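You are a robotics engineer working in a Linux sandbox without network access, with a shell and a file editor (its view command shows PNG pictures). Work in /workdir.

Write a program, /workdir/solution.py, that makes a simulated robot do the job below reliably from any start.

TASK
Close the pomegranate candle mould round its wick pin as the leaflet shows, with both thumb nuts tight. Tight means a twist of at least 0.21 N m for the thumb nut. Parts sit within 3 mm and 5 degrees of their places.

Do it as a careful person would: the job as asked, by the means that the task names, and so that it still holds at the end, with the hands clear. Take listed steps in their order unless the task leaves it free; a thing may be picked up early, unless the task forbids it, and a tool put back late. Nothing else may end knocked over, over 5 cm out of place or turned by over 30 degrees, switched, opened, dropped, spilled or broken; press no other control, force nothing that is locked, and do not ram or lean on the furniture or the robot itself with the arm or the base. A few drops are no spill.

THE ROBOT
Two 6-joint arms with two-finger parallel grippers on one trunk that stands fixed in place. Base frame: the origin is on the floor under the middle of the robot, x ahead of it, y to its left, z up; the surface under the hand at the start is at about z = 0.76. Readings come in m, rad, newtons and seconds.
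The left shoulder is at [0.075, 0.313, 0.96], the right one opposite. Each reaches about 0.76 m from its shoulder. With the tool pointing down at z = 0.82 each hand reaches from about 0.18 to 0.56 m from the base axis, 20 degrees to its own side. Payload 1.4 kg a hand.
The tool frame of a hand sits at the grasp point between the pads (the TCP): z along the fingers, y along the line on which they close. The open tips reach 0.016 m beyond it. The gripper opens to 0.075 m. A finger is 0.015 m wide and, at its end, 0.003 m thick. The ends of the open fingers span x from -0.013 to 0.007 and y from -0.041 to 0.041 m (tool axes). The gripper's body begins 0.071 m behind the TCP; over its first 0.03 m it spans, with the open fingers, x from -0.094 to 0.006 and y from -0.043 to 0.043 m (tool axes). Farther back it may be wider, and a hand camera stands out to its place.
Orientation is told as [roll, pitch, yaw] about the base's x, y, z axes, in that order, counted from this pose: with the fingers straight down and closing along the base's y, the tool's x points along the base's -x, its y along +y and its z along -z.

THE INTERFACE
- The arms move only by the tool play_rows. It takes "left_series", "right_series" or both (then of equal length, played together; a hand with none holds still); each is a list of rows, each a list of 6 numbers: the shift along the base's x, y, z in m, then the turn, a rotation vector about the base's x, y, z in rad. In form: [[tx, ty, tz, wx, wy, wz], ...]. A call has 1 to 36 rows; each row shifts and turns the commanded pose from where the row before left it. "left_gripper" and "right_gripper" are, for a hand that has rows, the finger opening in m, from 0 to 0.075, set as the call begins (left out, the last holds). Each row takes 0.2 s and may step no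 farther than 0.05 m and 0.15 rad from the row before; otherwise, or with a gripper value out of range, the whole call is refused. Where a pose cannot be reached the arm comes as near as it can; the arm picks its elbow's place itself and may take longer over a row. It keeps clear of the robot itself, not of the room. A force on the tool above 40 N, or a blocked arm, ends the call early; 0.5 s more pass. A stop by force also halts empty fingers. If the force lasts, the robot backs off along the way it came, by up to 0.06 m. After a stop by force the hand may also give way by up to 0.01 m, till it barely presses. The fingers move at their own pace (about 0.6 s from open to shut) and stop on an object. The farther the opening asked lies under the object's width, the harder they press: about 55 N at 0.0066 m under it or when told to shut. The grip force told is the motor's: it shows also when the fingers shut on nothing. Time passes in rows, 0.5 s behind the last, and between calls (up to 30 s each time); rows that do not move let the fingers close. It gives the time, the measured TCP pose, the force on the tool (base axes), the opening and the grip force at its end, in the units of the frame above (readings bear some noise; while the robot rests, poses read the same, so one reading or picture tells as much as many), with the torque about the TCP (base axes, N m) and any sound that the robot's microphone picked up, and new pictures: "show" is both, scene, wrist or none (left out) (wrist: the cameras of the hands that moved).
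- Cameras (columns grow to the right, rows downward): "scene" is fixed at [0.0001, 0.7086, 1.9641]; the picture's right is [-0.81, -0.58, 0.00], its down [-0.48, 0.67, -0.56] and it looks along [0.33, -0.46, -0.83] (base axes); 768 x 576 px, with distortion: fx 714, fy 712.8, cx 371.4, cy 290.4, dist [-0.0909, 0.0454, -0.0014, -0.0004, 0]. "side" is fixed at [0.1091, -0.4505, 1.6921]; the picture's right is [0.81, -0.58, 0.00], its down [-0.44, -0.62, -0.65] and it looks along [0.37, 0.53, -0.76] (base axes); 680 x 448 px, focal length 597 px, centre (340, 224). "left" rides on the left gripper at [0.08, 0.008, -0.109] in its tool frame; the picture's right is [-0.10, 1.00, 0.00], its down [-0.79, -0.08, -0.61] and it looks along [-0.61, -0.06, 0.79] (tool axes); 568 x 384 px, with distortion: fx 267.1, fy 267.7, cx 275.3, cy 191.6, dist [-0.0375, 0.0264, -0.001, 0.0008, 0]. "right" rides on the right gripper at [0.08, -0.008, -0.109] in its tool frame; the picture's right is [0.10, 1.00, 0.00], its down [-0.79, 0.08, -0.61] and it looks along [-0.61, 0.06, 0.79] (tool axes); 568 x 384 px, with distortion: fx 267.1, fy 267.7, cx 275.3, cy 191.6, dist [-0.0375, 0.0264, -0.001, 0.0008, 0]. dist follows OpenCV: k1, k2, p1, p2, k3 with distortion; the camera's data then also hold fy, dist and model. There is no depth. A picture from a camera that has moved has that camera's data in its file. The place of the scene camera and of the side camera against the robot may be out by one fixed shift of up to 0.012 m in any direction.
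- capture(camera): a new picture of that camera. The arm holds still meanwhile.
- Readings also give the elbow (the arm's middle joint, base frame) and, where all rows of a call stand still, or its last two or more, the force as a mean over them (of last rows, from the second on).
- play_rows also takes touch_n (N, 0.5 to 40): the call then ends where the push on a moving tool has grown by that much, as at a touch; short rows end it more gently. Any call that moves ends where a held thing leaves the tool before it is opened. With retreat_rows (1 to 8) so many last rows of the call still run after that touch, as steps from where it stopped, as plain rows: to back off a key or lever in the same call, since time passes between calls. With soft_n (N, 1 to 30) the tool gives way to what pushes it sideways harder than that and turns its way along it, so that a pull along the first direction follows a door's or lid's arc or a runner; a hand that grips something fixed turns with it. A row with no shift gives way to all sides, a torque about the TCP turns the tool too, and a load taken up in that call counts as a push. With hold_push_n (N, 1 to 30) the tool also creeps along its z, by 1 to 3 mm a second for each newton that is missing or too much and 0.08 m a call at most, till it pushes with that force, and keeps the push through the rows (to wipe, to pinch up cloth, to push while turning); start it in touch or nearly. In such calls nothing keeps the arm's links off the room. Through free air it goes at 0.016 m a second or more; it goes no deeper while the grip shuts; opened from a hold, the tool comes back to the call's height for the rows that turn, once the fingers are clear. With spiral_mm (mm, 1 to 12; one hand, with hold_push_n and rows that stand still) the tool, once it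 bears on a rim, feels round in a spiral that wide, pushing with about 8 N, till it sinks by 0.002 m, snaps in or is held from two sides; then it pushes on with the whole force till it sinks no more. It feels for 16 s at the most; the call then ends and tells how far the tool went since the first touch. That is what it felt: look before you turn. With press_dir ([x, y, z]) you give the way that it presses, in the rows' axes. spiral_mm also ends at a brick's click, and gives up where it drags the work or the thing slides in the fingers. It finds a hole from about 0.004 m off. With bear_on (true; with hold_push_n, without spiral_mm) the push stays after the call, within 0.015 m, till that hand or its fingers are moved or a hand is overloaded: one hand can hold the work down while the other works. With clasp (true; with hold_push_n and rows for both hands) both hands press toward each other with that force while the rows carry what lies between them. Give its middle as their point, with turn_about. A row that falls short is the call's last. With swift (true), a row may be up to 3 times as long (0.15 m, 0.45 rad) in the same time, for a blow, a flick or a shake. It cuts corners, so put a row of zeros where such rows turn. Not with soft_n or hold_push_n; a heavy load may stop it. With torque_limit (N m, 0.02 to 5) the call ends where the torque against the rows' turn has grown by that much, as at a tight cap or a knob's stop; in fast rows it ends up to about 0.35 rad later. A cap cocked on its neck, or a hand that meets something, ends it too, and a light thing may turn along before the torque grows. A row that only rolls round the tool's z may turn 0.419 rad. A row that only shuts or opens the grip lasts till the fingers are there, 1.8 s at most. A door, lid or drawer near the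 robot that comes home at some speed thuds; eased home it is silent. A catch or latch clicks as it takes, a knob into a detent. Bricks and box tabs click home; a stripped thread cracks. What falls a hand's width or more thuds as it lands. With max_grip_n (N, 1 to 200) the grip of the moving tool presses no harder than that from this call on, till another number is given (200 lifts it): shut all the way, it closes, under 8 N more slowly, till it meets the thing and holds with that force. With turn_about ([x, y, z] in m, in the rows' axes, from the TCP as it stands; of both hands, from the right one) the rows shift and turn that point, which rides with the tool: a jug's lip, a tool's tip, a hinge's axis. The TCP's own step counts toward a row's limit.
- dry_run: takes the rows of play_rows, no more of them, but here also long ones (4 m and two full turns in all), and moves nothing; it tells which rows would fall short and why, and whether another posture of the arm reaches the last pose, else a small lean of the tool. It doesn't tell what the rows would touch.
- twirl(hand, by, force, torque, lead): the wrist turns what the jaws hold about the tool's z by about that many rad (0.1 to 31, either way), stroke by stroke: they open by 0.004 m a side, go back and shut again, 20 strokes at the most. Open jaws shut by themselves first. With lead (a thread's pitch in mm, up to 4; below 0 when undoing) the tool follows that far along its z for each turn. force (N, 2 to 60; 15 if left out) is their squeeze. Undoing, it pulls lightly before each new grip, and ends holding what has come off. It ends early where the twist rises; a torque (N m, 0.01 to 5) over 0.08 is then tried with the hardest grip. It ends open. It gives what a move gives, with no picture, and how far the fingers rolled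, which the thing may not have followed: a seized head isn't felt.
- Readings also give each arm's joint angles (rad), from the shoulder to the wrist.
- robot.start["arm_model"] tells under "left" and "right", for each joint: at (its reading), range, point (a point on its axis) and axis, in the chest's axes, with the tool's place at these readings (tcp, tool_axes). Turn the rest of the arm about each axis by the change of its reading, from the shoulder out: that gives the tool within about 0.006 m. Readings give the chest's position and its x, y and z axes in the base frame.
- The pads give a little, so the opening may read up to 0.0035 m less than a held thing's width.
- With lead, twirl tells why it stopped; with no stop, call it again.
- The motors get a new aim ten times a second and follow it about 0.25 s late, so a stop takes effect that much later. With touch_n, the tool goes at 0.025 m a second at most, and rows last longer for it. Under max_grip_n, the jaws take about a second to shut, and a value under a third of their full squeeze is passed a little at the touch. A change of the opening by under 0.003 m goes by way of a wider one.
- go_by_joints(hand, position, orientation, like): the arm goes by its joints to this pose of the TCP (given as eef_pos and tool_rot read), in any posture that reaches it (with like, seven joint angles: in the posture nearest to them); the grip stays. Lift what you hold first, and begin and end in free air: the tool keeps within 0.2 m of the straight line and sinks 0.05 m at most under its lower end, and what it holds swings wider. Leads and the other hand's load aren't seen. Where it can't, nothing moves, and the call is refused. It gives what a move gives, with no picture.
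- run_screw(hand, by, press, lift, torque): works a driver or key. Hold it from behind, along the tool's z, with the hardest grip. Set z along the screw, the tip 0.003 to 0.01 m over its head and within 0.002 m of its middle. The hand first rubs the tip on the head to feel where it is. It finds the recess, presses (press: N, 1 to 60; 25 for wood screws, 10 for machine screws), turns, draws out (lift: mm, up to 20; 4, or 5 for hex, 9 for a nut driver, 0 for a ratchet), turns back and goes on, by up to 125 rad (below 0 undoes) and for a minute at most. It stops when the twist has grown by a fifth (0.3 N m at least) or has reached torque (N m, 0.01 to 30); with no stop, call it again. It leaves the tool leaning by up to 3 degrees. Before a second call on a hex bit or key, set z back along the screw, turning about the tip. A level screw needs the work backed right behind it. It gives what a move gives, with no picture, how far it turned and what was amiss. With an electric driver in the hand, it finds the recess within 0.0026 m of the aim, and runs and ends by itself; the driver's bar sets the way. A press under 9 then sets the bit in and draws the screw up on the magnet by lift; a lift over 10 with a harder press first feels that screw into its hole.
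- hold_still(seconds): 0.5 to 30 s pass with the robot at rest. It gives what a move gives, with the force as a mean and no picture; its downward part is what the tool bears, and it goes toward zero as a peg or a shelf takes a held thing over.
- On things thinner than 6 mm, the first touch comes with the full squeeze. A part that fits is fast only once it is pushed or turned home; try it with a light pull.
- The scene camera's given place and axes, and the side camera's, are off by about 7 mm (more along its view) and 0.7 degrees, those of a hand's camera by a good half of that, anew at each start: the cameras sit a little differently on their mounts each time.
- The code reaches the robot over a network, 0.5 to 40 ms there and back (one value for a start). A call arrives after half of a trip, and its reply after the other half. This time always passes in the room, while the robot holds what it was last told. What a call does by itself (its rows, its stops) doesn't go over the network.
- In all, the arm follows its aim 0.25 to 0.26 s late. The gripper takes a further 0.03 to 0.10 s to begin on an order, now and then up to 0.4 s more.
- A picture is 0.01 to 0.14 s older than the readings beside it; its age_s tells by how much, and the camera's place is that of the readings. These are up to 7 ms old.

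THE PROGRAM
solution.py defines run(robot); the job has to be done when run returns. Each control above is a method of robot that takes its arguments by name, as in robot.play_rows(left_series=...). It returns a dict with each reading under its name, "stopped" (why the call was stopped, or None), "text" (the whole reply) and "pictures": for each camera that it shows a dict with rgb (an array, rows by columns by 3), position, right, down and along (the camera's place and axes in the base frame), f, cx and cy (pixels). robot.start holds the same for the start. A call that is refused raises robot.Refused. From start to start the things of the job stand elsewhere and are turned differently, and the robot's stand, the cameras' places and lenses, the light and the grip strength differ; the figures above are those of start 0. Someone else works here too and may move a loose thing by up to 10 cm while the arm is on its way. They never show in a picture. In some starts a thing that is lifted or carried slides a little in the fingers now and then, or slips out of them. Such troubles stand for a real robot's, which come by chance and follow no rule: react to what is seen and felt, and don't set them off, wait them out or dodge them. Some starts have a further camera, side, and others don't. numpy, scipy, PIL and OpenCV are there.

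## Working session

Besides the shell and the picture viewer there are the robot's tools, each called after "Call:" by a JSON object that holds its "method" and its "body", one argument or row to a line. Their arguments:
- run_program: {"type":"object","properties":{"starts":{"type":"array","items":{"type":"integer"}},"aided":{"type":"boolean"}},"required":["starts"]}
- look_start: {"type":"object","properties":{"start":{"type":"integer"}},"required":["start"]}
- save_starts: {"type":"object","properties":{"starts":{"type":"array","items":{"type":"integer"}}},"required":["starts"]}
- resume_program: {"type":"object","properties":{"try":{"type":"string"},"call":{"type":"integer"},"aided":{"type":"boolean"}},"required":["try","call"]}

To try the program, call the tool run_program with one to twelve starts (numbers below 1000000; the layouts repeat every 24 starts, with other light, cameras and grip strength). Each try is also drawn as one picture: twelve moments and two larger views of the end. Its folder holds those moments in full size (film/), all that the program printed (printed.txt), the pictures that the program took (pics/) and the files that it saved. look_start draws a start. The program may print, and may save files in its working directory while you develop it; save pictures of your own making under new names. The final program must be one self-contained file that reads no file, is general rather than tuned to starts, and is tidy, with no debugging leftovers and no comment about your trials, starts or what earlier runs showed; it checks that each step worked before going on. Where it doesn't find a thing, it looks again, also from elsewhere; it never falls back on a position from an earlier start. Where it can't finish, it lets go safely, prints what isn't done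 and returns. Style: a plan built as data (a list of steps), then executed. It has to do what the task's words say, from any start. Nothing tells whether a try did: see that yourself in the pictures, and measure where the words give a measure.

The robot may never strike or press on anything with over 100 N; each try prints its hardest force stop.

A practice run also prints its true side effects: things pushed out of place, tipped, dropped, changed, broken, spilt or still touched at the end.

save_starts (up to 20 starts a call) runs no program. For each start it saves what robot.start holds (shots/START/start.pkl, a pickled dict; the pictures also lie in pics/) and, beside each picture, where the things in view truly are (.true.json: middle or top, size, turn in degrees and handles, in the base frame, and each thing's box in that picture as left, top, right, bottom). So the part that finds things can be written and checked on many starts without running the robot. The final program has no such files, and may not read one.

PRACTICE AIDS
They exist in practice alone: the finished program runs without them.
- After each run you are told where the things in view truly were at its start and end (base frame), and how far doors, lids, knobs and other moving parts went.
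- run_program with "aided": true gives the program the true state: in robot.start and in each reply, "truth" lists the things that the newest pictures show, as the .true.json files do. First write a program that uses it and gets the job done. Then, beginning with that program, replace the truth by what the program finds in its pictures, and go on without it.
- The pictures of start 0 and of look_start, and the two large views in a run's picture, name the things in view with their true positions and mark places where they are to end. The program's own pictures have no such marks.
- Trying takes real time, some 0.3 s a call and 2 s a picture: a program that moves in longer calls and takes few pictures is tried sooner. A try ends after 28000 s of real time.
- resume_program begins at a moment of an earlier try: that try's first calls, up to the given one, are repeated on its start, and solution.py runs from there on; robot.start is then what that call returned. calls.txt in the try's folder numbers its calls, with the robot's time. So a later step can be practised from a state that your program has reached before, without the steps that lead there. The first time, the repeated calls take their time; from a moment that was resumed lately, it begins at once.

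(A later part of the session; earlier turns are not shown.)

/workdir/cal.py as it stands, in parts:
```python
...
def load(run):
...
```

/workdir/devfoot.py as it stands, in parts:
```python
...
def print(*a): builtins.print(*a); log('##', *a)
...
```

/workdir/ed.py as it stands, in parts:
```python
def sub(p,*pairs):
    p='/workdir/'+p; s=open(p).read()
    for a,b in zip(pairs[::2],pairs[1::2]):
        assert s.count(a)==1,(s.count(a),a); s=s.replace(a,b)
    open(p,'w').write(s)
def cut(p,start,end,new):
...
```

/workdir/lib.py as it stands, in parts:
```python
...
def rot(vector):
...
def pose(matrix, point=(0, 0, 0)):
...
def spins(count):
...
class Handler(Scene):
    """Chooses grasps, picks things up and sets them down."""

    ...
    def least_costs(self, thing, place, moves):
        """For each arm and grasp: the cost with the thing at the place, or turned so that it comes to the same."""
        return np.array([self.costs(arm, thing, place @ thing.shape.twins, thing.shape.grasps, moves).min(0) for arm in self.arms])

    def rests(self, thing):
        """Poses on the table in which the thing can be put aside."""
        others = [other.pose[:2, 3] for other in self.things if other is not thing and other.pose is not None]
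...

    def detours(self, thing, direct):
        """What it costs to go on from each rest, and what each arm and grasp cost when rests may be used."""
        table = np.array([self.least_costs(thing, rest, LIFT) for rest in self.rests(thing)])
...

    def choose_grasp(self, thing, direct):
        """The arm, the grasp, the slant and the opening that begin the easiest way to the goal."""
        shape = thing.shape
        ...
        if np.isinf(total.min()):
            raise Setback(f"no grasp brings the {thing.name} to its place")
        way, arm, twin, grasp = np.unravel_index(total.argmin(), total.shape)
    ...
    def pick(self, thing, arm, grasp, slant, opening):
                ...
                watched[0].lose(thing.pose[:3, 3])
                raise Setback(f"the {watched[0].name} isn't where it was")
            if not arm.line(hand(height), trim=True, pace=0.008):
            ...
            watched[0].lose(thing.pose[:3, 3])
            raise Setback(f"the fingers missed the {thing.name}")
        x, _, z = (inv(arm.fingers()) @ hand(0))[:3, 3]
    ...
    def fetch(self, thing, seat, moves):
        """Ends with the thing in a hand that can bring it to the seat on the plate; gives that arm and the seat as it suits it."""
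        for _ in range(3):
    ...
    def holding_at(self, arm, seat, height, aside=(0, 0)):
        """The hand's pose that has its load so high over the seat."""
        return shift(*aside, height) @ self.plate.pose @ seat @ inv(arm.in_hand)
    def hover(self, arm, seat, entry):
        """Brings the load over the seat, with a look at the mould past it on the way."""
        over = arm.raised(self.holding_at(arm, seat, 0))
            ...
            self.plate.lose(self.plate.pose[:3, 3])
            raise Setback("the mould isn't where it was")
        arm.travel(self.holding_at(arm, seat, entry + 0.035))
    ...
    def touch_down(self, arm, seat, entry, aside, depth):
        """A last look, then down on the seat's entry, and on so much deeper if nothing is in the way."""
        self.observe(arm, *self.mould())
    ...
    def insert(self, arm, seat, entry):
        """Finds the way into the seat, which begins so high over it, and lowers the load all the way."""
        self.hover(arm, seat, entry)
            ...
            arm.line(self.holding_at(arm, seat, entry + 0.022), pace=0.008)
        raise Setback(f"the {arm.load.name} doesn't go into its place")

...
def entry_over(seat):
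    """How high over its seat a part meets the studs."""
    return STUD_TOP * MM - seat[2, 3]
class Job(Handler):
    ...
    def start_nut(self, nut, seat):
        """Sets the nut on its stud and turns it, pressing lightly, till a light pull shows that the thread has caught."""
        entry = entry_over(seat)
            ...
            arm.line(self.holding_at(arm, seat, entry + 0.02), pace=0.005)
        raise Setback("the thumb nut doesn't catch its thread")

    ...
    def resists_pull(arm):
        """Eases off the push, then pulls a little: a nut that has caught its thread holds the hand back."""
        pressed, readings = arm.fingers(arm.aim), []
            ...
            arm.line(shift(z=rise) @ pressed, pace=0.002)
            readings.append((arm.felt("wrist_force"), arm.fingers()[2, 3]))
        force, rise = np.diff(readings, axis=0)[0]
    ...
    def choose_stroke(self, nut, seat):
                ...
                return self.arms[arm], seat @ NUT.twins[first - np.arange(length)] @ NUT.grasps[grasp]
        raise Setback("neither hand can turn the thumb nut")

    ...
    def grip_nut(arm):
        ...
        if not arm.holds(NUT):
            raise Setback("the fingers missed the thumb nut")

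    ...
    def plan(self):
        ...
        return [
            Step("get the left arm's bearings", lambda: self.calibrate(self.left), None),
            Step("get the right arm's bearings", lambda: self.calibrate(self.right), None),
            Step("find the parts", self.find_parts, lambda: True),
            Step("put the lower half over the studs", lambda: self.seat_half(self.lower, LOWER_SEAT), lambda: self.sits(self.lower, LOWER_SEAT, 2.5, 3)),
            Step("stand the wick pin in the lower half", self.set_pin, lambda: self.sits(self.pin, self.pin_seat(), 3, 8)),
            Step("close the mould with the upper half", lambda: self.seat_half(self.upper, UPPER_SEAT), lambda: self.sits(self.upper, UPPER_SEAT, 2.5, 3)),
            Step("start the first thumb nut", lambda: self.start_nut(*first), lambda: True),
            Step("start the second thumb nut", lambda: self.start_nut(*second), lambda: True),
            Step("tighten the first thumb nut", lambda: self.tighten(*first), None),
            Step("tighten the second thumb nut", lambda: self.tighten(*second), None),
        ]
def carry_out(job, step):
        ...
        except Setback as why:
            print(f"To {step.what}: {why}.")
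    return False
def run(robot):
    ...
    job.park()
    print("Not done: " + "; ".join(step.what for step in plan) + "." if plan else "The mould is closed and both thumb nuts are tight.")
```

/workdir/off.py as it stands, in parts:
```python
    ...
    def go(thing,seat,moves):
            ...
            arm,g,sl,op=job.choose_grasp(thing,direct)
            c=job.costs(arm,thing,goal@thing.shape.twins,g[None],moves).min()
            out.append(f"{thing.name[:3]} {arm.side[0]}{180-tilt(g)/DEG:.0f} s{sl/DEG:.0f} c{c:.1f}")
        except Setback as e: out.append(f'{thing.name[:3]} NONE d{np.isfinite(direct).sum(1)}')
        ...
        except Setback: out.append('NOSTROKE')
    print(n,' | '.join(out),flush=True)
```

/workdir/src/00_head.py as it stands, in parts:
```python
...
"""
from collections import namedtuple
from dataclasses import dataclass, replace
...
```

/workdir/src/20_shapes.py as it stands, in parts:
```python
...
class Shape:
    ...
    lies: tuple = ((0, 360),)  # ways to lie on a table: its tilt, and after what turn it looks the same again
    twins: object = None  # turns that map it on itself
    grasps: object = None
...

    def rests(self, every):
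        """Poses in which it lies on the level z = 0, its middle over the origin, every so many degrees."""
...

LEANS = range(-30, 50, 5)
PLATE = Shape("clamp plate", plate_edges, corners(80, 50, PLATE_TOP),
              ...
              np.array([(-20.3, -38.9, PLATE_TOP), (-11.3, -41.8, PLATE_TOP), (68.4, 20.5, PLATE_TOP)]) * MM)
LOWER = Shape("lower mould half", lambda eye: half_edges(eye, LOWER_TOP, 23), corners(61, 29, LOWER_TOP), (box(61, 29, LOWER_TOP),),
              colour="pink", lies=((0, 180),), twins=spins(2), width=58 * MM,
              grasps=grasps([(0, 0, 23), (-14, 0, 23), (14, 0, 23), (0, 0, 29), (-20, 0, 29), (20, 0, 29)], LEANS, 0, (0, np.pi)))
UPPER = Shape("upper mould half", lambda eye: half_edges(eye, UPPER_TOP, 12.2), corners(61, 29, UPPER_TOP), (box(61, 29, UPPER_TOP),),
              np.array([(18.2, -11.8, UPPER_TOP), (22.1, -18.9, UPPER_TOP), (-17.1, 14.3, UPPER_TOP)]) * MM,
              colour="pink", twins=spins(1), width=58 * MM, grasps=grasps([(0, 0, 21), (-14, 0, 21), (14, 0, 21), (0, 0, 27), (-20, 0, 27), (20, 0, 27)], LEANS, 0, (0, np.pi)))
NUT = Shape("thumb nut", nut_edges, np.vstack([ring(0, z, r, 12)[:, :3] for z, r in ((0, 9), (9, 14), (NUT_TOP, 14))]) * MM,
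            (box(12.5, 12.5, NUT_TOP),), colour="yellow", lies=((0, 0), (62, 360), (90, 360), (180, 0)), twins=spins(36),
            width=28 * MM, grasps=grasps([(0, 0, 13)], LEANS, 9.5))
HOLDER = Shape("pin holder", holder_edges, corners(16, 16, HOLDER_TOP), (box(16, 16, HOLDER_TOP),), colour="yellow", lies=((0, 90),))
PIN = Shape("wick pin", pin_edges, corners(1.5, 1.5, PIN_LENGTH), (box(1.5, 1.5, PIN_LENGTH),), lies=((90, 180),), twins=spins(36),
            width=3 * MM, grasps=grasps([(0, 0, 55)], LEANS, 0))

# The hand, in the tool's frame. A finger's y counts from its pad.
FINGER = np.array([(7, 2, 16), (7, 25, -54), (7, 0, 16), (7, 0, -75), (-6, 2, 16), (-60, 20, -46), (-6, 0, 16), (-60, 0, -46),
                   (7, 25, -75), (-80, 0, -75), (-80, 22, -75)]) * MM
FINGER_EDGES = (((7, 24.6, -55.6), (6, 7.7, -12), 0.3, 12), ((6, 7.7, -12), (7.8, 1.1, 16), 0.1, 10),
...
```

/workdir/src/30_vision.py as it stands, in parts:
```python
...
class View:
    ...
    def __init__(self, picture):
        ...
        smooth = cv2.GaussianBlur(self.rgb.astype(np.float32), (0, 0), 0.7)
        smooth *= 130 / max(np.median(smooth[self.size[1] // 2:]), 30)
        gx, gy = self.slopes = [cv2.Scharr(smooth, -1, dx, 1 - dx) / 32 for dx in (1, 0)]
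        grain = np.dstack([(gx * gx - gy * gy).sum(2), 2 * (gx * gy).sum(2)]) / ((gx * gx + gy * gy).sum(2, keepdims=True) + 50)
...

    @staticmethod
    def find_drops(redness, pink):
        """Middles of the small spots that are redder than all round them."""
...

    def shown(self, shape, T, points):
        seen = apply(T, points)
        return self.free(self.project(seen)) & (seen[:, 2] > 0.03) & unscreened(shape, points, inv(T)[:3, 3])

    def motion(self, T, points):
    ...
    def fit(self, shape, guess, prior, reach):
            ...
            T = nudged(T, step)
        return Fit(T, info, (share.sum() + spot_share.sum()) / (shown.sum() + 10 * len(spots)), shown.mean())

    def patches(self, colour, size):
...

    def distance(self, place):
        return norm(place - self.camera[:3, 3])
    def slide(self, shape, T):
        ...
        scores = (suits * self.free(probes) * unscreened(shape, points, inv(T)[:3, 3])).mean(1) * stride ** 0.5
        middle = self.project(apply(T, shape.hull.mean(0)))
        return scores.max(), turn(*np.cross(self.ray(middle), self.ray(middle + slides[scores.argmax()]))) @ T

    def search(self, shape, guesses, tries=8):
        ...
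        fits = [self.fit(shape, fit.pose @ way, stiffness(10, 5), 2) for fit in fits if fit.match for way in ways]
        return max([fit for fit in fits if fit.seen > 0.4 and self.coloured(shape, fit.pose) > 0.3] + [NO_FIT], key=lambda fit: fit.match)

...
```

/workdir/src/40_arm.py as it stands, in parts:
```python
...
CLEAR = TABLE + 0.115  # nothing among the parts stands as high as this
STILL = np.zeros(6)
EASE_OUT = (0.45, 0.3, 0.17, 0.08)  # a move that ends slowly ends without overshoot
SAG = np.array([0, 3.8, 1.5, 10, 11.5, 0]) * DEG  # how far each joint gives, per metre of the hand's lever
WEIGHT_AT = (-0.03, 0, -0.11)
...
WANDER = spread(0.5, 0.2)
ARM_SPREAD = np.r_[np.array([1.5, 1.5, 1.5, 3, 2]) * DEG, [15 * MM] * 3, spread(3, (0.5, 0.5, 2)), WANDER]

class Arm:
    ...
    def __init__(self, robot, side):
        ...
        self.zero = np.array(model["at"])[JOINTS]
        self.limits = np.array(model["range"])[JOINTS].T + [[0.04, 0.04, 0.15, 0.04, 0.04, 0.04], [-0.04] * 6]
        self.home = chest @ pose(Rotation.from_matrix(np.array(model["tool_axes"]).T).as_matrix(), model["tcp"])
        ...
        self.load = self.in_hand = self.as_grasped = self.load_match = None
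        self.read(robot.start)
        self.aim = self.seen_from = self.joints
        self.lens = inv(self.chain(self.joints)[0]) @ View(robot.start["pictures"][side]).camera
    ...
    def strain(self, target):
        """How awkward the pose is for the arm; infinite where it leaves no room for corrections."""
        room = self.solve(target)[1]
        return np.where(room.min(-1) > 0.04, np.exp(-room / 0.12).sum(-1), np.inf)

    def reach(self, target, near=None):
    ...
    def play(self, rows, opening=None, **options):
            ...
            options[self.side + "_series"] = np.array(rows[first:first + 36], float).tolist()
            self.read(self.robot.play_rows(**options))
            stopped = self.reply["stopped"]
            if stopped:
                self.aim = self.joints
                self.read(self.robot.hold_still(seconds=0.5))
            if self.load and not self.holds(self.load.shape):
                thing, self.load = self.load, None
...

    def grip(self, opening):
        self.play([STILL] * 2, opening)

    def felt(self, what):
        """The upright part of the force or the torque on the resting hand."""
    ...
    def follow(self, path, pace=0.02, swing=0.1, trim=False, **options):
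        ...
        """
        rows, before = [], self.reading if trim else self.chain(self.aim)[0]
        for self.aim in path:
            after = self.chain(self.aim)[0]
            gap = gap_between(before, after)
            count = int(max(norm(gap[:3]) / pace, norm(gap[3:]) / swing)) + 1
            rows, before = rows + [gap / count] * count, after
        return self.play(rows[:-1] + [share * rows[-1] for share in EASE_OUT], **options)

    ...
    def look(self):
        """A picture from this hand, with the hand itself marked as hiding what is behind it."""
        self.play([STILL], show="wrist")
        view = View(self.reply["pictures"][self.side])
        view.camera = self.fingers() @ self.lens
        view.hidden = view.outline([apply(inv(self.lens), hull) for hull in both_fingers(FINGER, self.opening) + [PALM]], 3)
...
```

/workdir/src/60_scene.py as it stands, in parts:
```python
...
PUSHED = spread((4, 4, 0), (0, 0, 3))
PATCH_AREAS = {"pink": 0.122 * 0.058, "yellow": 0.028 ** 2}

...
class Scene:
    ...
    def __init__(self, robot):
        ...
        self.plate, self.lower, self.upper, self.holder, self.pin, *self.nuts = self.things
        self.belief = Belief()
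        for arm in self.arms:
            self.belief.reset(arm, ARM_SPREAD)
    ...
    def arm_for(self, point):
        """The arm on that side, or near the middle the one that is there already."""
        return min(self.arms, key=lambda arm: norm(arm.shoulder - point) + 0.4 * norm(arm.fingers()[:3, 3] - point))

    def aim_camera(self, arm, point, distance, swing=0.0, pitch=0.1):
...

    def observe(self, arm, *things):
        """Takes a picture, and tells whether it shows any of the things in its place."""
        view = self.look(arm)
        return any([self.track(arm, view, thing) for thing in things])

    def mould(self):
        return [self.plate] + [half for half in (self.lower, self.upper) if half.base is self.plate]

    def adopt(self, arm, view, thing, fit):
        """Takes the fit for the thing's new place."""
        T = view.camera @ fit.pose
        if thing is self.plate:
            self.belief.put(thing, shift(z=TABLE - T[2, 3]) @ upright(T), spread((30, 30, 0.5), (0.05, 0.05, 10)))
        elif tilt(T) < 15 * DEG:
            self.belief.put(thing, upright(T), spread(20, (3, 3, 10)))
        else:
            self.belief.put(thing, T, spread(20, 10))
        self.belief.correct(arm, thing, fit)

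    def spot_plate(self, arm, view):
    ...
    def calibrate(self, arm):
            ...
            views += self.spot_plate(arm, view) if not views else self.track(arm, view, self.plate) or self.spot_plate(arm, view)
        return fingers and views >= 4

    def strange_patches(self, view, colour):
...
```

```bash
cd /workdir; cp -r src src_v1; python3 - <<'EOF'
from ed import *
sub('src/00_head.py','from collections import namedtuple','from collections import Counter, namedtuple')
# ---- shapes
cut('src/20_shapes.py','    def rests(self, every):','LEANS = range','''    def rests(self, lie, every):
        """Poses in which it lies that way on the level z = 0, its middle over the origin, every so many degrees."""
        lean, period = lie
        points = apply(turn(y=lean * DEG), self.hull)
        resting = shift(-points[:, 0].mean(), 0, -points[:, 2].min()) @ turn(y=lean * DEG)
        return np.array([turn(z=yaw * DEG) @ resting for yaw in range(0, max(period, 1), every)])


def half_grasps(top):
    return grasps([(x, 0, top - depth) for x, depth in ((0, 11), (-14, 11), (14, 11), (0, 4), (-20, 4), (20, 4))], LEANS, 0, (0, np.pi))


''')
cut('src/20_shapes.py','LOWER = Shape(','# The hand, in the tool','''LOWER = Shape("lower mould half", lambda eye: half_edges(eye, LOWER_TOP, 23), corners(61, 29, LOWER_TOP), (box(61, 29, LOWER_TOP),),
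              colour="pink", lies=((0, 180),), twins=spins(2), width=58 * MM, grasps=half_grasps(LOWER_TOP))
UPPER = Shape("upper mould half", lambda eye: half_edges(eye, UPPER_TOP, 12.2), corners(61, 29, UPPER_TOP), (box(61, 29, UPPER_TOP),),
              np.array([(18.2, -11.8, UPPER_TOP), (22.1, -18.9, UPPER_TOP), (-17.1, 14.3, UPPER_TOP)]) * MM,
              colour="pink", twins=spins(1), width=58 * MM, grasps=half_grasps(UPPER_TOP + 1))
NUT = Shape("thumb nut", nut_edges, np.vstack([ring(0, z, r, 12)[:, :3] for z, r in ((0, 9), (9, 14), (NUT_TOP, 14))]) * MM,
            (box(12.5, 12.5, NUT_TOP),), colour="yellow", lies=((0, 0), (62, 360), (90, 360), (180, 0)), tips=((25, 360), (110, 360)),
            twins=spins(36), width=28 * MM,
            grasps=np.vstack([grasps([(0, 0, 13)], range(-95, 100, 5), 9.5), grasps([(0, 0, 8.5)], range(100, 265, 5), 9.5)]))
HOLDER = Shape("pin holder", holder_edges, corners(16, 16, HOLDER_TOP), (box(16, 16, HOLDER_TOP),), colour="yellow", lies=((0, 90),))
PIN = Shape("wick pin", pin_edges, corners(1.1, 1.1, PIN_LENGTH), (box(1.5, 1.5, PIN_LENGTH),), lies=((90, 180),),
            twins=np.vstack([spins(36), spins(36) @ shift(z=PIN_LENGTH * MM) @ turn(x=np.pi)]), width=3 * MM,
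            grasps=np.vstack([grasps([(0, 0, 55)], LEANS, 0)]
                             + [grasps([(0, 0, 70)], (lean - 90, lean + 90), 15 + 7 * np.tan(abs(lean) * DEG)) for lean in LEANS]))

''')
sub('src/20_shapes.py','''    twins: object = None''','''    tips: tuple = ()  # likewise, ways to be let go so that it tips over into one of those
    twins: object = None''')
# ---- vision
sub('src/30_vision.py','''    def shown(self, shape, T, points):
        seen = apply(T, points)
        return self.free(self.project(seen)) & (seen[:, 2] > 0.03) & unscreened(shape, points, inv(T)[:3, 3])
''','''    def shown(self, shape, T, points):
        seen = apply(T, points)
        return self.free(self.project(seen)) & (seen[:, 2] > 0.03) & unscreened(shape, points, inv(T)[:3, 3])
''',
'''        return Fit(T, info, (share.sum() + spot_share.sum()) / (shown.sum() + 10 * len(spots)), shown.mean())
''','''        match = (share.sum() + spot_share.sum()) / (shown.sum() + 10 * len(spots))
        return Fit(T, info, match, shown.sum() / max(unscreened(shape, points, inv(T)[:3, 3]).sum(), 10))
''',
'''        middle = self.project(apply(T, shape.hull.mean(0)))
        return scores.max(), turn(*np.cross(self.ray(middle), self.ray(middle + slides[scores.argmax()]))) @ T
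''','''        middle = apply(T, shape.hull.mean(0))
        way = self.ray(self.project(middle) + slides[scores.argmax()])
        return scores.max(), shift(*way * middle[2] / way[2] - middle) @ T
''','self.coloured(shape, fit.pose) > 0.3]','self.coloured(shape, fit.pose) > 0.55]',
'''        smooth *= 130 / max(np.median(smooth[self.size[1] // 2:]), 30)
''','''        self.smooth = smooth = smooth * 130 / max(np.median(smooth[self.size[1] // 2:]), 30)
''',
'''    def distance(self, place):''','''    def rods(self, length):
        """Where thin rods of this length (mm) seem to lie on the table: a score and a pose each, its x along the rod."""
        middle = shift(*self.on_level(self.size * (0.5, 0.72), TABLE + 5 * MM))
        grid = np.c_[np.mgrid[-170:171, -170:171].reshape(2, -1).T * MM, np.zeros(341 ** 2)]
        pixels = np.float32(self.project(apply(inv(self.camera) @ middle, grid))).reshape(341, 341, 2)
        from_above = np.dstack([cv2.remap(self.smooth, pixels, None, cv2.INTER_CUBIC), np.float32(self.free(pixels))])
        found = []
        for angle in range(0, 180, 2):
            image = cv2.blur(cv2.warpAffine(from_above, cv2.getRotationMatrix2D((170, 170), -angle, 1), (341, 341)), (1, 5))
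            edge = norm(cv2.Sobel(image[..., :3], -1, 1, 0, ksize=1), axis=2)
            def beside(steps):
                return np.roll(edge, steps, 1), np.roll(edge, -steps, 1)
            flanked = np.minimum(*np.maximum(beside(1), beside(2))) - np.maximum(*beside(5))
            ridge = np.maximum(flanked, 0) / (abs(flanked) + 10) * (cv2.erode(image[..., 3], np.ones((1, 11))) > 0.9)
            piece = cv2.blur(cv2.dilate(ridge, np.ones((1, 2))), (1, length // 4))
            pieces = np.array([np.roll(piece, round(length * part / 8), 0) for part in (-5.4, -3, -1, 1, 3, 5.4)])
            score = (pieces[1:5].mean(0) + pieces[1:5].min(0)) / 2 - pieces[[0, 5]].max(0)
            x, y = np.subtract(np.unravel_index(score.argmax(), score.shape), 170) * MM
            found.append((score.max(), middle @ turn(z=angle * DEG) @ shift(x, y)))
        return found

    def distance(self, place):''')
# ---- arm
sub('src/40_arm.py','''[[0.04, 0.04, 0.15, 0.04, 0.04, 0.04], [-0.04] * 6]''','''[[0.04, 0.04, 0.1, 0.04, 0.04, 0.04], [-0.04] * 6]''',
'''STILL = np.zeros(6)
''','''STILL = np.zeros(6)
MARGINS = np.array([0.05, 0.05, 0.3, 0.05, 0.05, 0.05])  # what each joint should have left for corrections
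''',
'''        """How awkward the pose is for the arm; infinite where it leaves no room for corrections."""
        room = self.solve(target)[1]
        return np.where(room.min(-1) > 0.04, np.exp(-room / 0.12).sum(-1), np.inf)
''','''        """How awkward the pose is for the arm; infinite where it is out of reach."""
        room = self.solve(target)[1]
        return np.where(room.min(-1) > 0, np.exp(-room / 0.12).sum(-1) + CRAMPED * (room < MARGINS).any(-1), np.inf)
''','''SAG = ''','''CRAMPED = 20.0  # the cost of a pose that leaves less
SAG = ''',
'''        self.read(robot.start)
''','''        self.steady = True
        self.read(robot.start)
''',
'''        rows, before = [], self.reading if trim else self.chain(self.aim)[0]
        for self.aim in path:
            after = self.chain(self.aim)[0]
            gap = gap_between(before, after)
            count = int(max(norm(gap[:3]) / pace, norm(gap[3:]) / swing)) + 1
            rows, before = rows + [gap / count] * count, after
''','''        if trim:
            self.settle()
        rows, before, self.steady = [], self.reading if trim else self.chain(self.aim)[0], False
        for joints in path:
            after = self.chain(joints)[0]
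            gap = gap_between(before, after)
            count = int(max(norm(gap[:3]) / pace, norm(gap[3:]) / swing, abs(joints[2] - self.aim[2]) / (5 * pace))) + 1
            rows, before, self.aim = rows + [gap / count] * count, after, joints
''',
'''    def felt(self, what):''','''    def settle(self):
        """Waits till the arm has stopped swinging."""
        for _ in range(4):
            if not self.steady:
                before = self.reading
                self.play([STILL])
                self.steady = (abs(gap_between(before, self.reading)) < spread(0.6, 0.25)).all()

    def felt(self, what):''',
'''        self.play([STILL], show="wrist")
        view = View(self.reply["pictures"][self.side])
''','''        self.settle()
        view = View(self.robot.capture(camera=self.side)["pictures"][self.side])
''','[15 * MM] * 3','np.array([6, 6, 15]) * MM',
'''            self.read(self.robot.play_rows(**options))
''','''            try:
                self.read(self.robot.play_rows(**options))
            except self.robot.Refused as why:
                self.aim = self.joints
                raise Setback(f"a move was refused ({why})") from why
''',
'''    def grip(self, opening):
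        self.play([STILL] * 2, opening)
''','''    def grip(self, opening):
        self.steady = False
        self.play([STILL] * 2, opening)
''')
# ---- scene
cut('src/60_scene.py','    def observe(self','    def mould(self)','''    def observe(self, arm, *things):
        """Takes a picture, and gives those of the things that it shows in their places."""
        view = self.look(arm)
        return [thing for thing in things if self.track(arm, view, thing)]

    def confirm(self, thing, needed=2):
        """Whether so many views from different sides show the thing in its place; if not, it counts as lost."""
        point = apply(thing.pose, thing.shape.hull).mean(0)
        bases = self.mould() if thing.base is self.plate else [thing.base] if thing.base else []
        arm, views = self.arm_for(point), 0
        for swing in (0.6, -0.6, 0, 1.1, -1.1):
            self.aim_camera(arm, point, 0.17, swing)
            views += thing in self.observe(arm, *(base for base in bases if base is not thing), thing)
            if views == needed:
                return True
        thing.lose(point)
        return False

''')
sub('src/60_scene.py','''        """The arm on that side, or near the middle the one that is there already."""
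        return min(self.arms, key=lambda arm: norm(arm.shoulder - point) + 0.4 * norm(arm.fingers()[:3, 3] - point))
''','''        """The free arm on that side, or near the middle the one that is there already."""
        return min(self.arms, key=lambda arm: (bool(arm.load), norm(arm.shoulder - point) + 0.4 * norm(arm.fingers()[:3, 3] - point)))
''',
'''        else:
            self.belief.put(thing, T, spread(20, 10))
''','''        else:
            self.belief.put(thing, T, spread(20, (10, 10, 1)))
''',
'''        return fingers and views >= 4
''','''        if not fingers or views < 4:
            raise Setback(f"the {arm.side} camera doesn't show the fingers and the plate clearly")
''',
'''        self.belief = Belief()
''','''        self.belief, self.searches = Belief(), Counter()
''')
cut('src/60_scene.py','    @staticmethod\n    def recognise',None,'''    def recognise(self, view, place, colour):
        """For each shape of that colour and each way that it may lie: its best fit to the patch, on the table or on the mould."""
        sight = view.camera[:3, 3] - place
        levels = (5, 25, 50, 82) if norm(place - self.plate.pose[:3, 3]) < 0.14 else (5,)
        spots = [shift(*place + sight * (level - 5) * MM / sight[2] - (0, 0, 13 * MM)) for level in levels]
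        return {(shape, lie): view.search(shape, [spot @ rest for spot in spots for rest in shape.rests(lie, int(0.5 / shape.hull[:, 0].max() / 2))])
                for shape in (LOWER, UPPER, HOLDER, NUT) if shape.colour == colour for lie in shape.lies}

    def inspect(self, place, colour):
        """Close looks at a patch, till it is plain what it is; where that is a missing thing, it is found."""
        arm, votes = self.arm_for(place), Counter()
        for swing, enough in ((0, 0.72), (0.7, 0.62), (-0.7, 0.5)):
            self.aim_camera(arm, place, 0.2 if colour == "pink" else 0.17, swing)
            view = self.look(arm)
            near = [other for other in self.strange_patches(view, colour) if norm(other - place) < 0.07]
            if not near:
                return
            fits = self.recognise(view, min(near, key=lambda other: norm(other - place)), colour)
            votes.update({kind: fit.match for kind, fit in fits.items()})
            kind = max(votes, key=votes.get)
            if fits[kind].match > enough:
                for thing in [thing for thing in self.things if thing.shape is kind[0] and thing.place is None][:1]:
                    self.adopt(arm, view, thing, fits[kind])
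                return

    def survey(self, thing, distance):
        """Views of the table with the arms that took them, beginning where the thing last was; each survey looks from another side."""
        swing = (0, 0.7, -0.7)[self.searches[thing] % 3]
        self.searches[thing] += 1
        last = thing.last_at
        for spot in SURVEY_SPOTS if last is None else [last[:2]] + sorted(SURVEY_SPOTS, key=lambda spot: norm(spot - last[:2])):
            point = np.r_[spot, TABLE]
            arm = self.arm_for(point)
            self.aim_camera(arm, point, distance, swing)
            yield arm, self.look(arm)

    def find_by_colour(self, thing):
        """Looks for the thing, and on the way finds the other missing things that it sees."""
        inspected = []
        for _, view in self.survey(thing, 0.3):
            for colour in PATCH_AREAS:
                missing = [other for other in self.things if other.shape.colour == colour and other.place is None]
                places = [place for place in self.strange_patches(view, colour) if view.distance(place) < 0.42] if missing else []
                matches = [max(fit.match for fit in self.recognise(view, place, colour).values()) for place in places]
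                for match, place in sorted(zip(matches, places), key=lambda item: -item[0]):
                    fresh = all(norm(place - other) > 0.02 for other in inspected)
                    if fresh and match > GOOD_MATCH and any(other.place is None for other in missing):
                        inspected.append(place)
                        self.inspect(place, colour)
            if thing.place is not None:
                return

    def find_pin(self):
        """The pin stands in its holder at first; once lost, it may stand there or in the mould, or lie on the table."""
        self.find(self.holder)
        pin, last = self.pin, self.pin.last_at
        for base, place in [(self.holder, IN_HOLDER)] + [(self.plate, self.pin_seat())] * (self.lower.base is self.plate):
            if last is None or norm((base.pose @ place)[:2, 3] - last[:2]) < 0.05:
                self.belief.put(pin, place, PIN_PLAY, base)
                if last is None or self.confirm(pin):
                    return
        pin.lose(last)
        for arm, view in self.survey(pin, 0.22):
            score, rod = max(view.rods(int(PIN_LENGTH)), key=lambda item: item[0])
            fit = view.search(PIN, [rod @ PIN.rests(PIN.lies[0], 180)[0]])
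            if score > 0.15 and fit.match > GOOD_MATCH:
                self.belief.put(pin, view.camera @ fit.pose, spread(6, (3, 3, 1)))
                if self.confirm(pin):
                    return
        pin.lose(last)

    def pin_seat(self):
        return self.lower.place @ shift(z=CAVITY_FLOOR * MM - PIN_DEPTH)

    def find(self, *things):
        """Looks for those of the things, and of what they stand on, whose place isn't known."""
        for thing in things:
            if thing.base:
                self.find(thing.base)
            elif thing.place is None and thing is self.plate:
                self.find_plate(self.arm_for(thing.last_at))
            elif thing.place is None:
                self.find(self.plate)
                self.find_pin() if thing is self.pin else self.find_by_colour(thing)
            if thing.pose is None:
                raise Setback(f"the {thing.name} is nowhere to be seen")
''')
sub('src/60_scene.py','''PATCH_AREAS =''','''IN_HOLDER, PIN_DEPTH, PIN_PLAY = shift(z=4 * MM), 10 * MM, spread(0.4, (3, 3, 1))
PATCH_AREAS =''','''    def mould(self):
        return [self.plate] + [half for half in (self.lower, self.upper) if half.base is self.plate]
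''','''    def mould(self):
        return [self.plate] + [half for half in (self.lower, self.upper) if half.base is self.plate]
''')
EOF
cat > src/70_handling.py <<'EOF'


# ---------------------------------------------------------------- handling the parts

REST_SPOTS = [(0.27, -0.06), (0.28, -0.2)]  # bare table between the robot and the work
LIFT = ((0, 0), (0.06, 0))  # moves that must be possible from a place: a rise and a turn each
WAYS_IN = [(0, 17, 0), (0, 9, 1)] + [(slant, 17, 10 * abs(slant)) for slant in (0.1, -0.1, 0.2, -0.2, 0.28, -0.28, 0.35, -0.35)]
REGRASP, MOST_RESTS = 3.0, 3
SEEK = np.array([(0, 0), (2, 0), (-2, 0), (0, 2), (0, -2), (3.5, 0), (-3.5, 0), (2, 2), (-2, 2), (2, -2), (-2, -2)]) * MM


class Handler(Scene):
    """Chooses grasps, picks things up and sets them down."""

    def __init__(self, robot):
        super().__init__(robot)
        self.failed_picks = []

    def crowding(self, thing, hands, opening, floor):
        """What it costs that the hand comes near the floor or other things; infinite where it would run into them."""
        points, sizes = hand_body(opening)
        heights = hands[:, 2, :3] @ points.T + hands[:, 2, 3:] - sizes
        low = (np.where(sizes > 0, TABLE + 7 * MM, floor[:, None] + 1 * MM) - heights).max(1)
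        gaps = np.where(low < 3 * MM, 1.0, 0.0)
        for other in self.things:
            if other is not thing and other.pose is not None:
                local = inv(other.pose) @ hands
                near = (norm(local[:, :3, 3], axis=1) < 0.27) & (gaps > 1 * MM)
                body = points @ local[near, :3, :3].swapaxes(1, 2) + local[near, None, :3, 3]
                for ends in other.shape.boxes:
                    gaps[near] = np.minimum(gaps[near], (norm(body - np.clip(body, *ends), axis=2) - sizes).min(1))
        return np.where(gaps > 1 * MM, 3 * np.exp(-gaps / (3 * MM)) + np.maximum(low, 0) / MM, np.inf)

    def costs(self, thing, places, grasps, moves, spare=12 * MM):
        """For each arm, place and grasp: how awkward it is to hold the thing there and make the moves."""
        hands = places[:, None] @ grasps
        floor = np.broadcast_to((places[:, 2, :3] @ thing.shape.hull.T + places[:, 2, 3:]).min(1)[:, None], hands.shape[:2])
        down, cost = hands[..., 2, 2] < -0.4, np.full((2, *hands.shape[:2]), np.inf)
        cost[:, down] = 2 * (1 + hands[down, 2, 2]) + self.crowding(thing, hands[down], thing.shape.width + spare, floor[down])
        for arm, table in zip(self.arms, cost):
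            for rise, spin in moves:
                place, grasp = np.nonzero(np.isfinite(table))
                if len(place):
                    table[place, grasp] += arm.strain(shift(z=rise) @ places[place] @ turn(z=spin) @ grasps[grasp]) / len(moves)
        return cost

    def least_costs(self, thing, place, moves):
        """For each arm and grasp: the cost with the thing at the place, or turned so that it comes to the same."""
        return self.costs(thing, place @ thing.shape.twins, thing.shape.grasps, moves).min(1)

    def load_costs(self, arm, places, moves):
        """The costs of the places for the load as the arm holds it."""
        return self.costs(arm.load, places, inv(arm.in_hand)[None], moves)[self.arms.index(arm), :, 0]

    def rests(self, thing):
        """Poses on the table in which the thing can be put aside."""
        others = [other.pose[:2, 3] for other in self.things if other is not thing and other.pose is not None]
        spot = max(REST_SPOTS, key=lambda spot: min([0.15] + [norm(spot - other) for other in others]))
        return shift(*spot, TABLE) @ np.vstack([thing.shape.rests(lie, 30) for lie in thing.shape.lies + thing.shape.tips])

    def detours(self, thing, direct):
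        """What it costs to go on from each rest, and what each arm and grasp cost when rests may be used."""
        table = np.array([self.least_costs(thing, rest, LIFT) for rest in self.rests(thing)])
        to_go = direct
        for _ in range(MOST_RESTS):
            onward = (table + to_go).min((1, 2)) + REGRASP
            to_go = np.minimum(direct, (table + onward[:, None, None]).min(0))
        return onward, to_go

    def choose_grasp(self, thing, direct):
        """The arm, the grasp, the slant and the opening that begin the easiest way to the goal."""
        shape, places = thing.shape, thing.pose @ thing.shape.twins
        picks = np.array([self.costs(thing, places, shape.grasps @ turn(x=slant), LIFT, spare * MM) + cost for slant, spare, cost in WAYS_IN])
        picks += 20 * norm(shape.grasps[:, :2, 3], axis=1)
        hands = places[:, None] @ shape.grasps
        for failed in self.failed_picks:
            picks += REGRASP * (hands[..., :3, 1] @ failed[:3, 1]) ** 6 * (norm(hands[..., :3, 3] - failed[:3, 3], axis=2) < 0.03)
        total = picks + direct[:, None]
        if total.min() > picks.min() + REGRASP + 1:
            total = picks + self.detours(thing, direct)[1][:, None]
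        if np.isinf(total.min()):
            thing.lose(thing.pose[:3, 3])
            raise Setback(f"no grasp brings the {thing.name} to its place")
        way, arm, twin, grasp = np.unravel_index(total.argmin(), total.shape)
        slant, spare, _ = WAYS_IN[way]
        return self.arms[arm], shape.twins[twin] @ shape.grasps[grasp], slant, shape.width + spare * MM

    def close_in(self, arm, hand, watched, opening, heights):
        """Brings the open hand down in stages, with a look before each; hand gives its pose so high over the goal."""
        self.make_room_for(arm)
        self.belief.loosen(watched[0], spread(2, (0, 0, 1)) if watched[0] is self.plate else spread(2, 1))
        arm.travel(hand(heights[0]), opening=opening)
        misses = 0
        for height in heights[1:]:
            misses = 0 if self.observe(arm, *watched) else misses + 1
            if misses > (height < 0.01):
                watched[0].lose(hand(0)[:3, 3])
                raise Setback(f"the {watched[0].name} isn't where it was")
            if not arm.line(hand(height), trim=True, pace=0.008):
                raise Setback("the hand met something on its way down")

    def pick(self, thing, arm, grasp, slant, opening):
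        """Closes in on the thing, grips it and lifts it."""
        def hand(height):
            return shift(z=height) @ thing.pose @ grasp @ turn(x=slant)
        self.failed_picks.append(hand(0))
        self.close_in(arm, hand, [thing.base, thing] if thing.base else [thing], opening, (0.06, 0.035, 0.018, 0.007))
        flat = thing is self.pin and thing.base is None
        arm.line(hand(-0.005 if flat else 0), trim=True, pace=0.004)
        arm.grip(0)
        if not arm.holds(thing.shape):
            thing.lose(thing.pose[:3, 3])
            raise Setback(f"the fingers missed the {thing.name}")
        self.failed_picks.pop()
        x, _, z = (0, 0, 0) if flat else (inv(arm.fingers()) @ hand(0))[:3, 3]
        arm.load, arm.load_match, start = thing, SURE_MATCH, hand(0)
        arm.in_hand = arm.as_grasped = shift(x, 0, z) @ inv(grasp)
        thing.base, thing.place = None, arm.fingers() @ arm.in_hand
        arm.line(shift(z=0.025) @ start, pace=0.005)
        arm.rise(pace=0.012)
        self.look(arm)

    def release(self, arm, place=None, doubt=None):
        """Eases off, opens the fingers and draws them up. The load is now at that place on the plate, or else to be looked for."""
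        arm.follow([arm.joints])
        thing, arm.load = arm.load, None
        if place is None:
            thing.lose(arm.fingers()[:3, 3])
        else:
            self.belief.put(thing, place, doubt, self.plate)
        arm.grip(thing.shape.width + 12 * MM)
        arm.rise(pace=0.012)

    def put_aside(self, arm, onward=0.0):
        """Sets the load down on the table, in the rest that is easiest now and from there on; if none suits, just as it hangs."""
        thing = arm.load
        places = self.rests(thing)[:, None] @ thing.shape.twins
        costs = self.load_costs(arm, places.reshape(-1, 4, 4), LIFT).reshape(places.shape[:2]) + np.minimum(onward, 100).reshape(-1, 1)
        hand = places[np.unravel_index(costs.argmin(), costs.shape)] @ inv(arm.in_hand)
        if np.isinf(costs.min()):
            hand = hand_pose(hand[:3, 3], arm.bearing(hand[:3, 3]), 0.1)
            lowest = np.vstack([apply(arm.in_hand, thing.shape.hull), FINGER])
            hand = shift(z=TABLE - apply(hand, lowest)[:, 2].min()) @ hand
        self.make_room_for(arm)
        arm.travel(shift(z=0.03) @ hand)
        arm.line(shift(z=0.012) @ hand)
        arm.line(shift(z=-0.004) @ hand, trim=True, pace=0.003)
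        self.release(arm)

    def holder_of(self, thing):
        return next((arm for arm in self.arms if arm.load is thing), None)

    def lies_at(self, thing, seat, height):
        """Whether the thing, looked for if need be, is already at the seat or up to so high over it; it then counts as part of the mould."""
        self.find(self.plate, thing)
        if thing.base is self.holder or self.holder_of(thing):
            return False
        place = inv(self.plate.pose) @ thing.pose
        gaps = np.array([step_between(seat @ twin, place) for twin in thing.shape.twins])
        there = (abs(gaps - (0, 0, height / 2, 0, 0, 0)) < spread((4, 4, 2.5 + height / 2 / MM), 8)).all(1).any()
        if there and thing.base is None:
            self.belief.put(thing, place, spread(2, 2), self.plate)
        return there

    def fetch(self, thing, seat, moves):
        """Ends with the thing in a hand that can bring it to the seat on the plate; gives that arm and the seat as it suits it."""
        for _ in range(2 * MOST_RESTS):
            self.find(self.plate, thing)
            goal = self.plate.pose @ seat
            direct = self.least_costs(thing, goal, moves)
            if not self.holder_of(thing):
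                self.pick(thing, *self.choose_grasp(thing, direct))
            arm = self.holder_of(thing)
            costs = self.load_costs(arm, goal @ thing.shape.twins, moves)
            if np.isfinite(costs.min()):
                return arm, seat @ thing.shape.twins[costs.argmin()]
            self.put_aside(arm, self.detours(thing, direct)[0])
        raise Setback(f"no grasp brings the {thing.name} to its place")

    def holding_at(self, arm, seat, height, aside=(0, 0)):
        """The hand's pose that has its load so high over the seat."""
        return shift(*aside, height) @ self.plate.pose @ seat @ inv(arm.in_hand)

    def height_over(self, arm, seat):
        return arm.fingers()[2, 3] - self.holding_at(arm, seat, 0)[2, 3]

    def hover(self, arm, seat, entry):
        """Brings the load over the seat, with a look at the mould past it on the way."""
        self.make_room_for(arm)
        over = arm.raised(self.holding_at(arm, seat, 0))
        for beside in sorted((over @ shift(y=side) for side in (0.06, -0.06)), key=arm.strain):
            arm.travel(arm.fingers(np.clip(arm.solve(beside)[0], *arm.limits)))
            if self.observe(arm, *self.mould()):
                break
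        else:
            self.plate.lose(self.plate.pose[:3, 3])
            raise Setback("the mould isn't where it was")
        arm.travel(self.holding_at(arm, seat, entry + 0.035))
        arm.line(self.holding_at(arm, seat, entry + 0.018), trim=True, pace=0.006)

    def touch_down(self, arm, seat, entry, aside, depth):
        """A last look, then down on the seat's entry, and on so much deeper if nothing is in the way."""
        self.observe(arm, *self.mould())
        aside = rot((0, 0, heading(arm.fingers()[:3, 1]) - np.pi / 2))[:2, :2] @ aside
        for height in (0.009, 0.003):
            arm.line(self.holding_at(arm, seat, entry + height, aside), trim=True, pace=0.003)
        arm.line(self.holding_at(arm, seat, entry - depth, aside), pace=0.002)
        return aside

    def insert(self, arm, seat, entry):
        """Finds the way into the seat, which begins so high over it, and lowers the load all the way."""
        self.hover(arm, seat, entry)
        for offset in SEEK:
            self.touch_down(arm, seat, entry, offset, 0.009)
            if self.height_over(arm, seat) < entry - 0.004:
                for depth in (0.002, 0.005, 0.009):
                    arm.line(self.holding_at(arm, seat, -depth), pace=0.006)
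                    if self.height_over(arm, seat) < 0.0015:
                        return
            arm.line(self.holding_at(arm, seat, entry + 0.022), pace=0.008)
        raise Setback(f"the {arm.load.name} doesn't go into its place")

    def get_clear(self):
        """Lifts the hands above the parts; one without a load opens first."""
        for arm in self.arms:
            if arm.raised(arm.fingers())[2, 3] > arm.fingers()[2, 3] + 0.01:
                if not arm.load:
                    arm.grip(arm.opening + 12 * MM)
                arm.rise(pace=0.012)

    def withdraw(self):
        for arm in self.arms:
            if arm.load:
                self.put_aside(arm)
        self.park()
EOF
cat > src/80_job.py <<'EOF'


# ---------------------------------------------------------------- the job

Step = namedtuple("Step", "what action details", defaults=[()])
TRIES = 6
LOWER_SEAT, UPPER_SEAT = shift(z=PLATE_TOP * MM), shift(z=(PLATE_TOP + LOWER_TOP) * MM)
NUT_SEATS = [shift(x * MM, 0, (PLATE_TOP + LOWER_TOP + UPPER_TOP) * MM) for x in (STUD_X, -STUD_X)]
MOST_OFF, MOST_TILT = 2.7 * MM, 4.0 * DEG  # the task allows 3 mm and 5 degrees
SNUG, ENOUGH, TIGHT = 0.2, 0.3, 0.38  # N m; the task asks for 0.21
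LEAD, FIRST_TURN = 1.25 * MM, 1.2
PIN_TOP_GRASPS = grasps([(0, 0, 78)], LEANS, 8, [yaw + side for side in (0, np.pi) for yaw in (0, 0.3, -0.3)])


def entry_over(seat):
    """How high over its seat a part meets the studs."""
    return STUD_TOP * MM - seat[2, 3]


class Job(Handler):
    """The leaflet's steps. Each checks its own result, and raises a setback if that isn't right."""

    def check(self, thing, seat):
        """Two views have to show the thing at its seat."""
        if not self.confirm(thing):
            raise Setback(f"the {thing.name} isn't where it was put")
        if norm(thing.place[:3, 3] - seat[:3, 3]) > MOST_OFF or tilt(thing.place) > MOST_TILT:
            raise Setback(f"the {thing.name} isn't all the way in its place")

    def seat_half(self, half, seat):
        entry = entry_over(seat)
        if not self.lies_at(half, seat, 0):
            arm, turned = self.fetch(half, seat, ((0, 0), (entry + 0.03, 0)))
            self.insert(arm, turned, entry)
            self.release(arm, turned, spread(1.5, 1.5))
        self.check(half, seat)

    def set_pin(self):
        seat = self.pin_seat()
        if not self.lies_at(self.pin, seat, 0):
            arm, turned = self.fetch(self.pin, seat, ((0, 0), (PIN_DEPTH + 0.04, 0)))
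            self.insert(arm, turned, PIN_DEPTH)
            self.release(arm, seat, PIN_PLAY)
        self.right_pin()

    def right_pin(self):
        """The pin is loose in its hole. While it leans too far, a pad tips it a little past upright, against the hole's other side."""
        def hand(height):
            return shift(z=height) @ self.plate.pose @ goal @ PIN_TOP_GRASPS[grasp]
        self.find(self.plate)
        for _ in range(5):
            self.belief.put(self.pin, self.pin_seat(), PIN_PLAY, self.plate)
            if not self.confirm(self.pin):
                raise Setback("the wick pin isn't in the mould")
            if tilt(self.pin.place) < MOST_TILT:
                return
            goal = self.pin_seat() @ turn(z=heading(self.pin.place[:3, 2]) - heading(self.pin_seat()[:3, 1])) @ turn(x=1.8 * DEG)
            costs = self.costs(self.pin, (self.plate.pose @ goal)[None], PIN_TOP_GRASPS, LIFT, 25 * MM)[:, 0]
            index, grasp = np.unravel_index(costs.argmin(), costs.shape)
            arm = self.arms[index]
            self.close_in(arm, hand, self.mould(), 30 * MM, (0.045, 0.022, 0.007))
            arm.line(hand(0), trim=True, pace=0.004)
            for opening in (PIN.width + 1 * MM, 30 * MM):
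                arm.grip(opening)
            arm.rise(pace=0.012)
        raise Setback("the wick pin keeps leaning")

    def start_nut(self, nut, seat):
        """Sets the nut on its stud and turns it, pressing lightly, till a light pull shows that the thread has caught."""
        entry = entry_over(seat)
        if self.lies_at(nut, seat, entry):
            return
        arm, seat = self.fetch(nut, seat, ((entry, 0), (entry + 0.03, 0), (entry, -FIRST_TURN / 2), (entry, -FIRST_TURN)))
        self.hover(arm, seat, entry)
        turned = [seat @ turn(z=-angle) for angle in np.linspace(0, FIRST_TURN, 9)]
        for offset in SEEK:
            aside = self.touch_down(arm, seat, entry, offset, 0.005)
            arm.line(*(self.holding_at(arm, step, entry - 0.005, aside) for step in turned), torque_limit=SNUG)
            if self.resists_pull(arm):
                self.release(arm, shift(z=entry) @ seat, spread(1, 2))
                return
            arm.line(*(self.holding_at(arm, step, entry + 0.003, aside) for step in turned[::-1]))
            arm.line(self.holding_at(arm, seat, entry + 0.02), pace=0.005)
        raise Setback("the thumb nut doesn't catch its thread")

    @staticmethod
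    def resists_pull(arm):
        """Eases off the push, then pulls a little: a nut that has caught its thread holds the hand back."""
        pressed, readings = arm.fingers(arm.aim), []
        for rise in (0.008, 0.012):
            arm.line(shift(z=rise) @ pressed, pace=0.002)
            readings.append((arm.felt("wrist_force"), arm.fingers()[2, 3]))
        force, rise = np.diff(readings, axis=0)[0]
        arm.line(shift(z=0.005) @ pressed, pace=0.003)
        return force < -2 and rise < 0.003

    def choose_stroke(self, nut, seat):
        """The arm that can turn the nut farthest in one go, and its poses on the plate during that stroke."""
        costs = self.costs(nut, self.plate.pose @ seat @ NUT.twins, NUT.grasps, ((0, 0), (0.04, 0)))
        costs[costs > CRAMPED / 2] = np.inf
        for length in (15, 13, 11, 9, 7, 5):
            total = sum(np.roll(costs, back, 1) for back in range(length))
            if np.isfinite(total.min()):
                arm, first, grasp = np.unravel_index(total.argmin(), total.shape)
                return self.arms[arm], seat @ NUT.twins[first - np.arange(length)] @ NUT.grasps[grasp]
        raise Setback("neither hand can turn the thumb nut")

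    def tighten(self, nut, seat):
        """Runs the nut down stroke by stroke till it is snug, and then gives it the full twist."""
        def hands(over):
            return shift(z=height + over) @ self.plate.pose @ stroke
        self.start_nut(nut, seat)
        arm, stroke = self.choose_stroke(nut, seat)
        angle = norm(step_between(stroke[0], stroke[1])[3:]) * (len(stroke) - 1)
        height, opening = max(nut.place[2, 3] - seat[2, 3], 0), NUT.width + 10 * MM
        self.close_in(arm, lambda over: hands(over)[0], [*self.mould(), nut], opening, (0.04, 0.02, 0.008))
        snug, tight = height < 1.5 * MM, False
        for _ in range(int(8 * 2 * np.pi / angle)):
            arm.line(hands(0)[0], trim=True)
            if snug:
                snug, tight = False, self.twist(arm, nut, hands(0))
            else:
                self.grip_nut(arm, nut)
                snug = not arm.line(*hands(0)[1:], torque_limit=SNUG, swing=0.14)
                height = max(height - LEAD * angle / (2 * np.pi), 0)
            arm.grip(opening)
            if tight:
                break
            here = np.argmin([norm(gap_between(arm.fingers(), hand)[3:]) for hand in hands(0)])
            arm.line(*hands(0)[here::-1], swing=0.14)
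        arm.rise(pace=0.012)
        self.belief.put(nut, seat, spread((1, 1, 4), 2), self.plate)
        self.check(nut, seat)
        if not tight:
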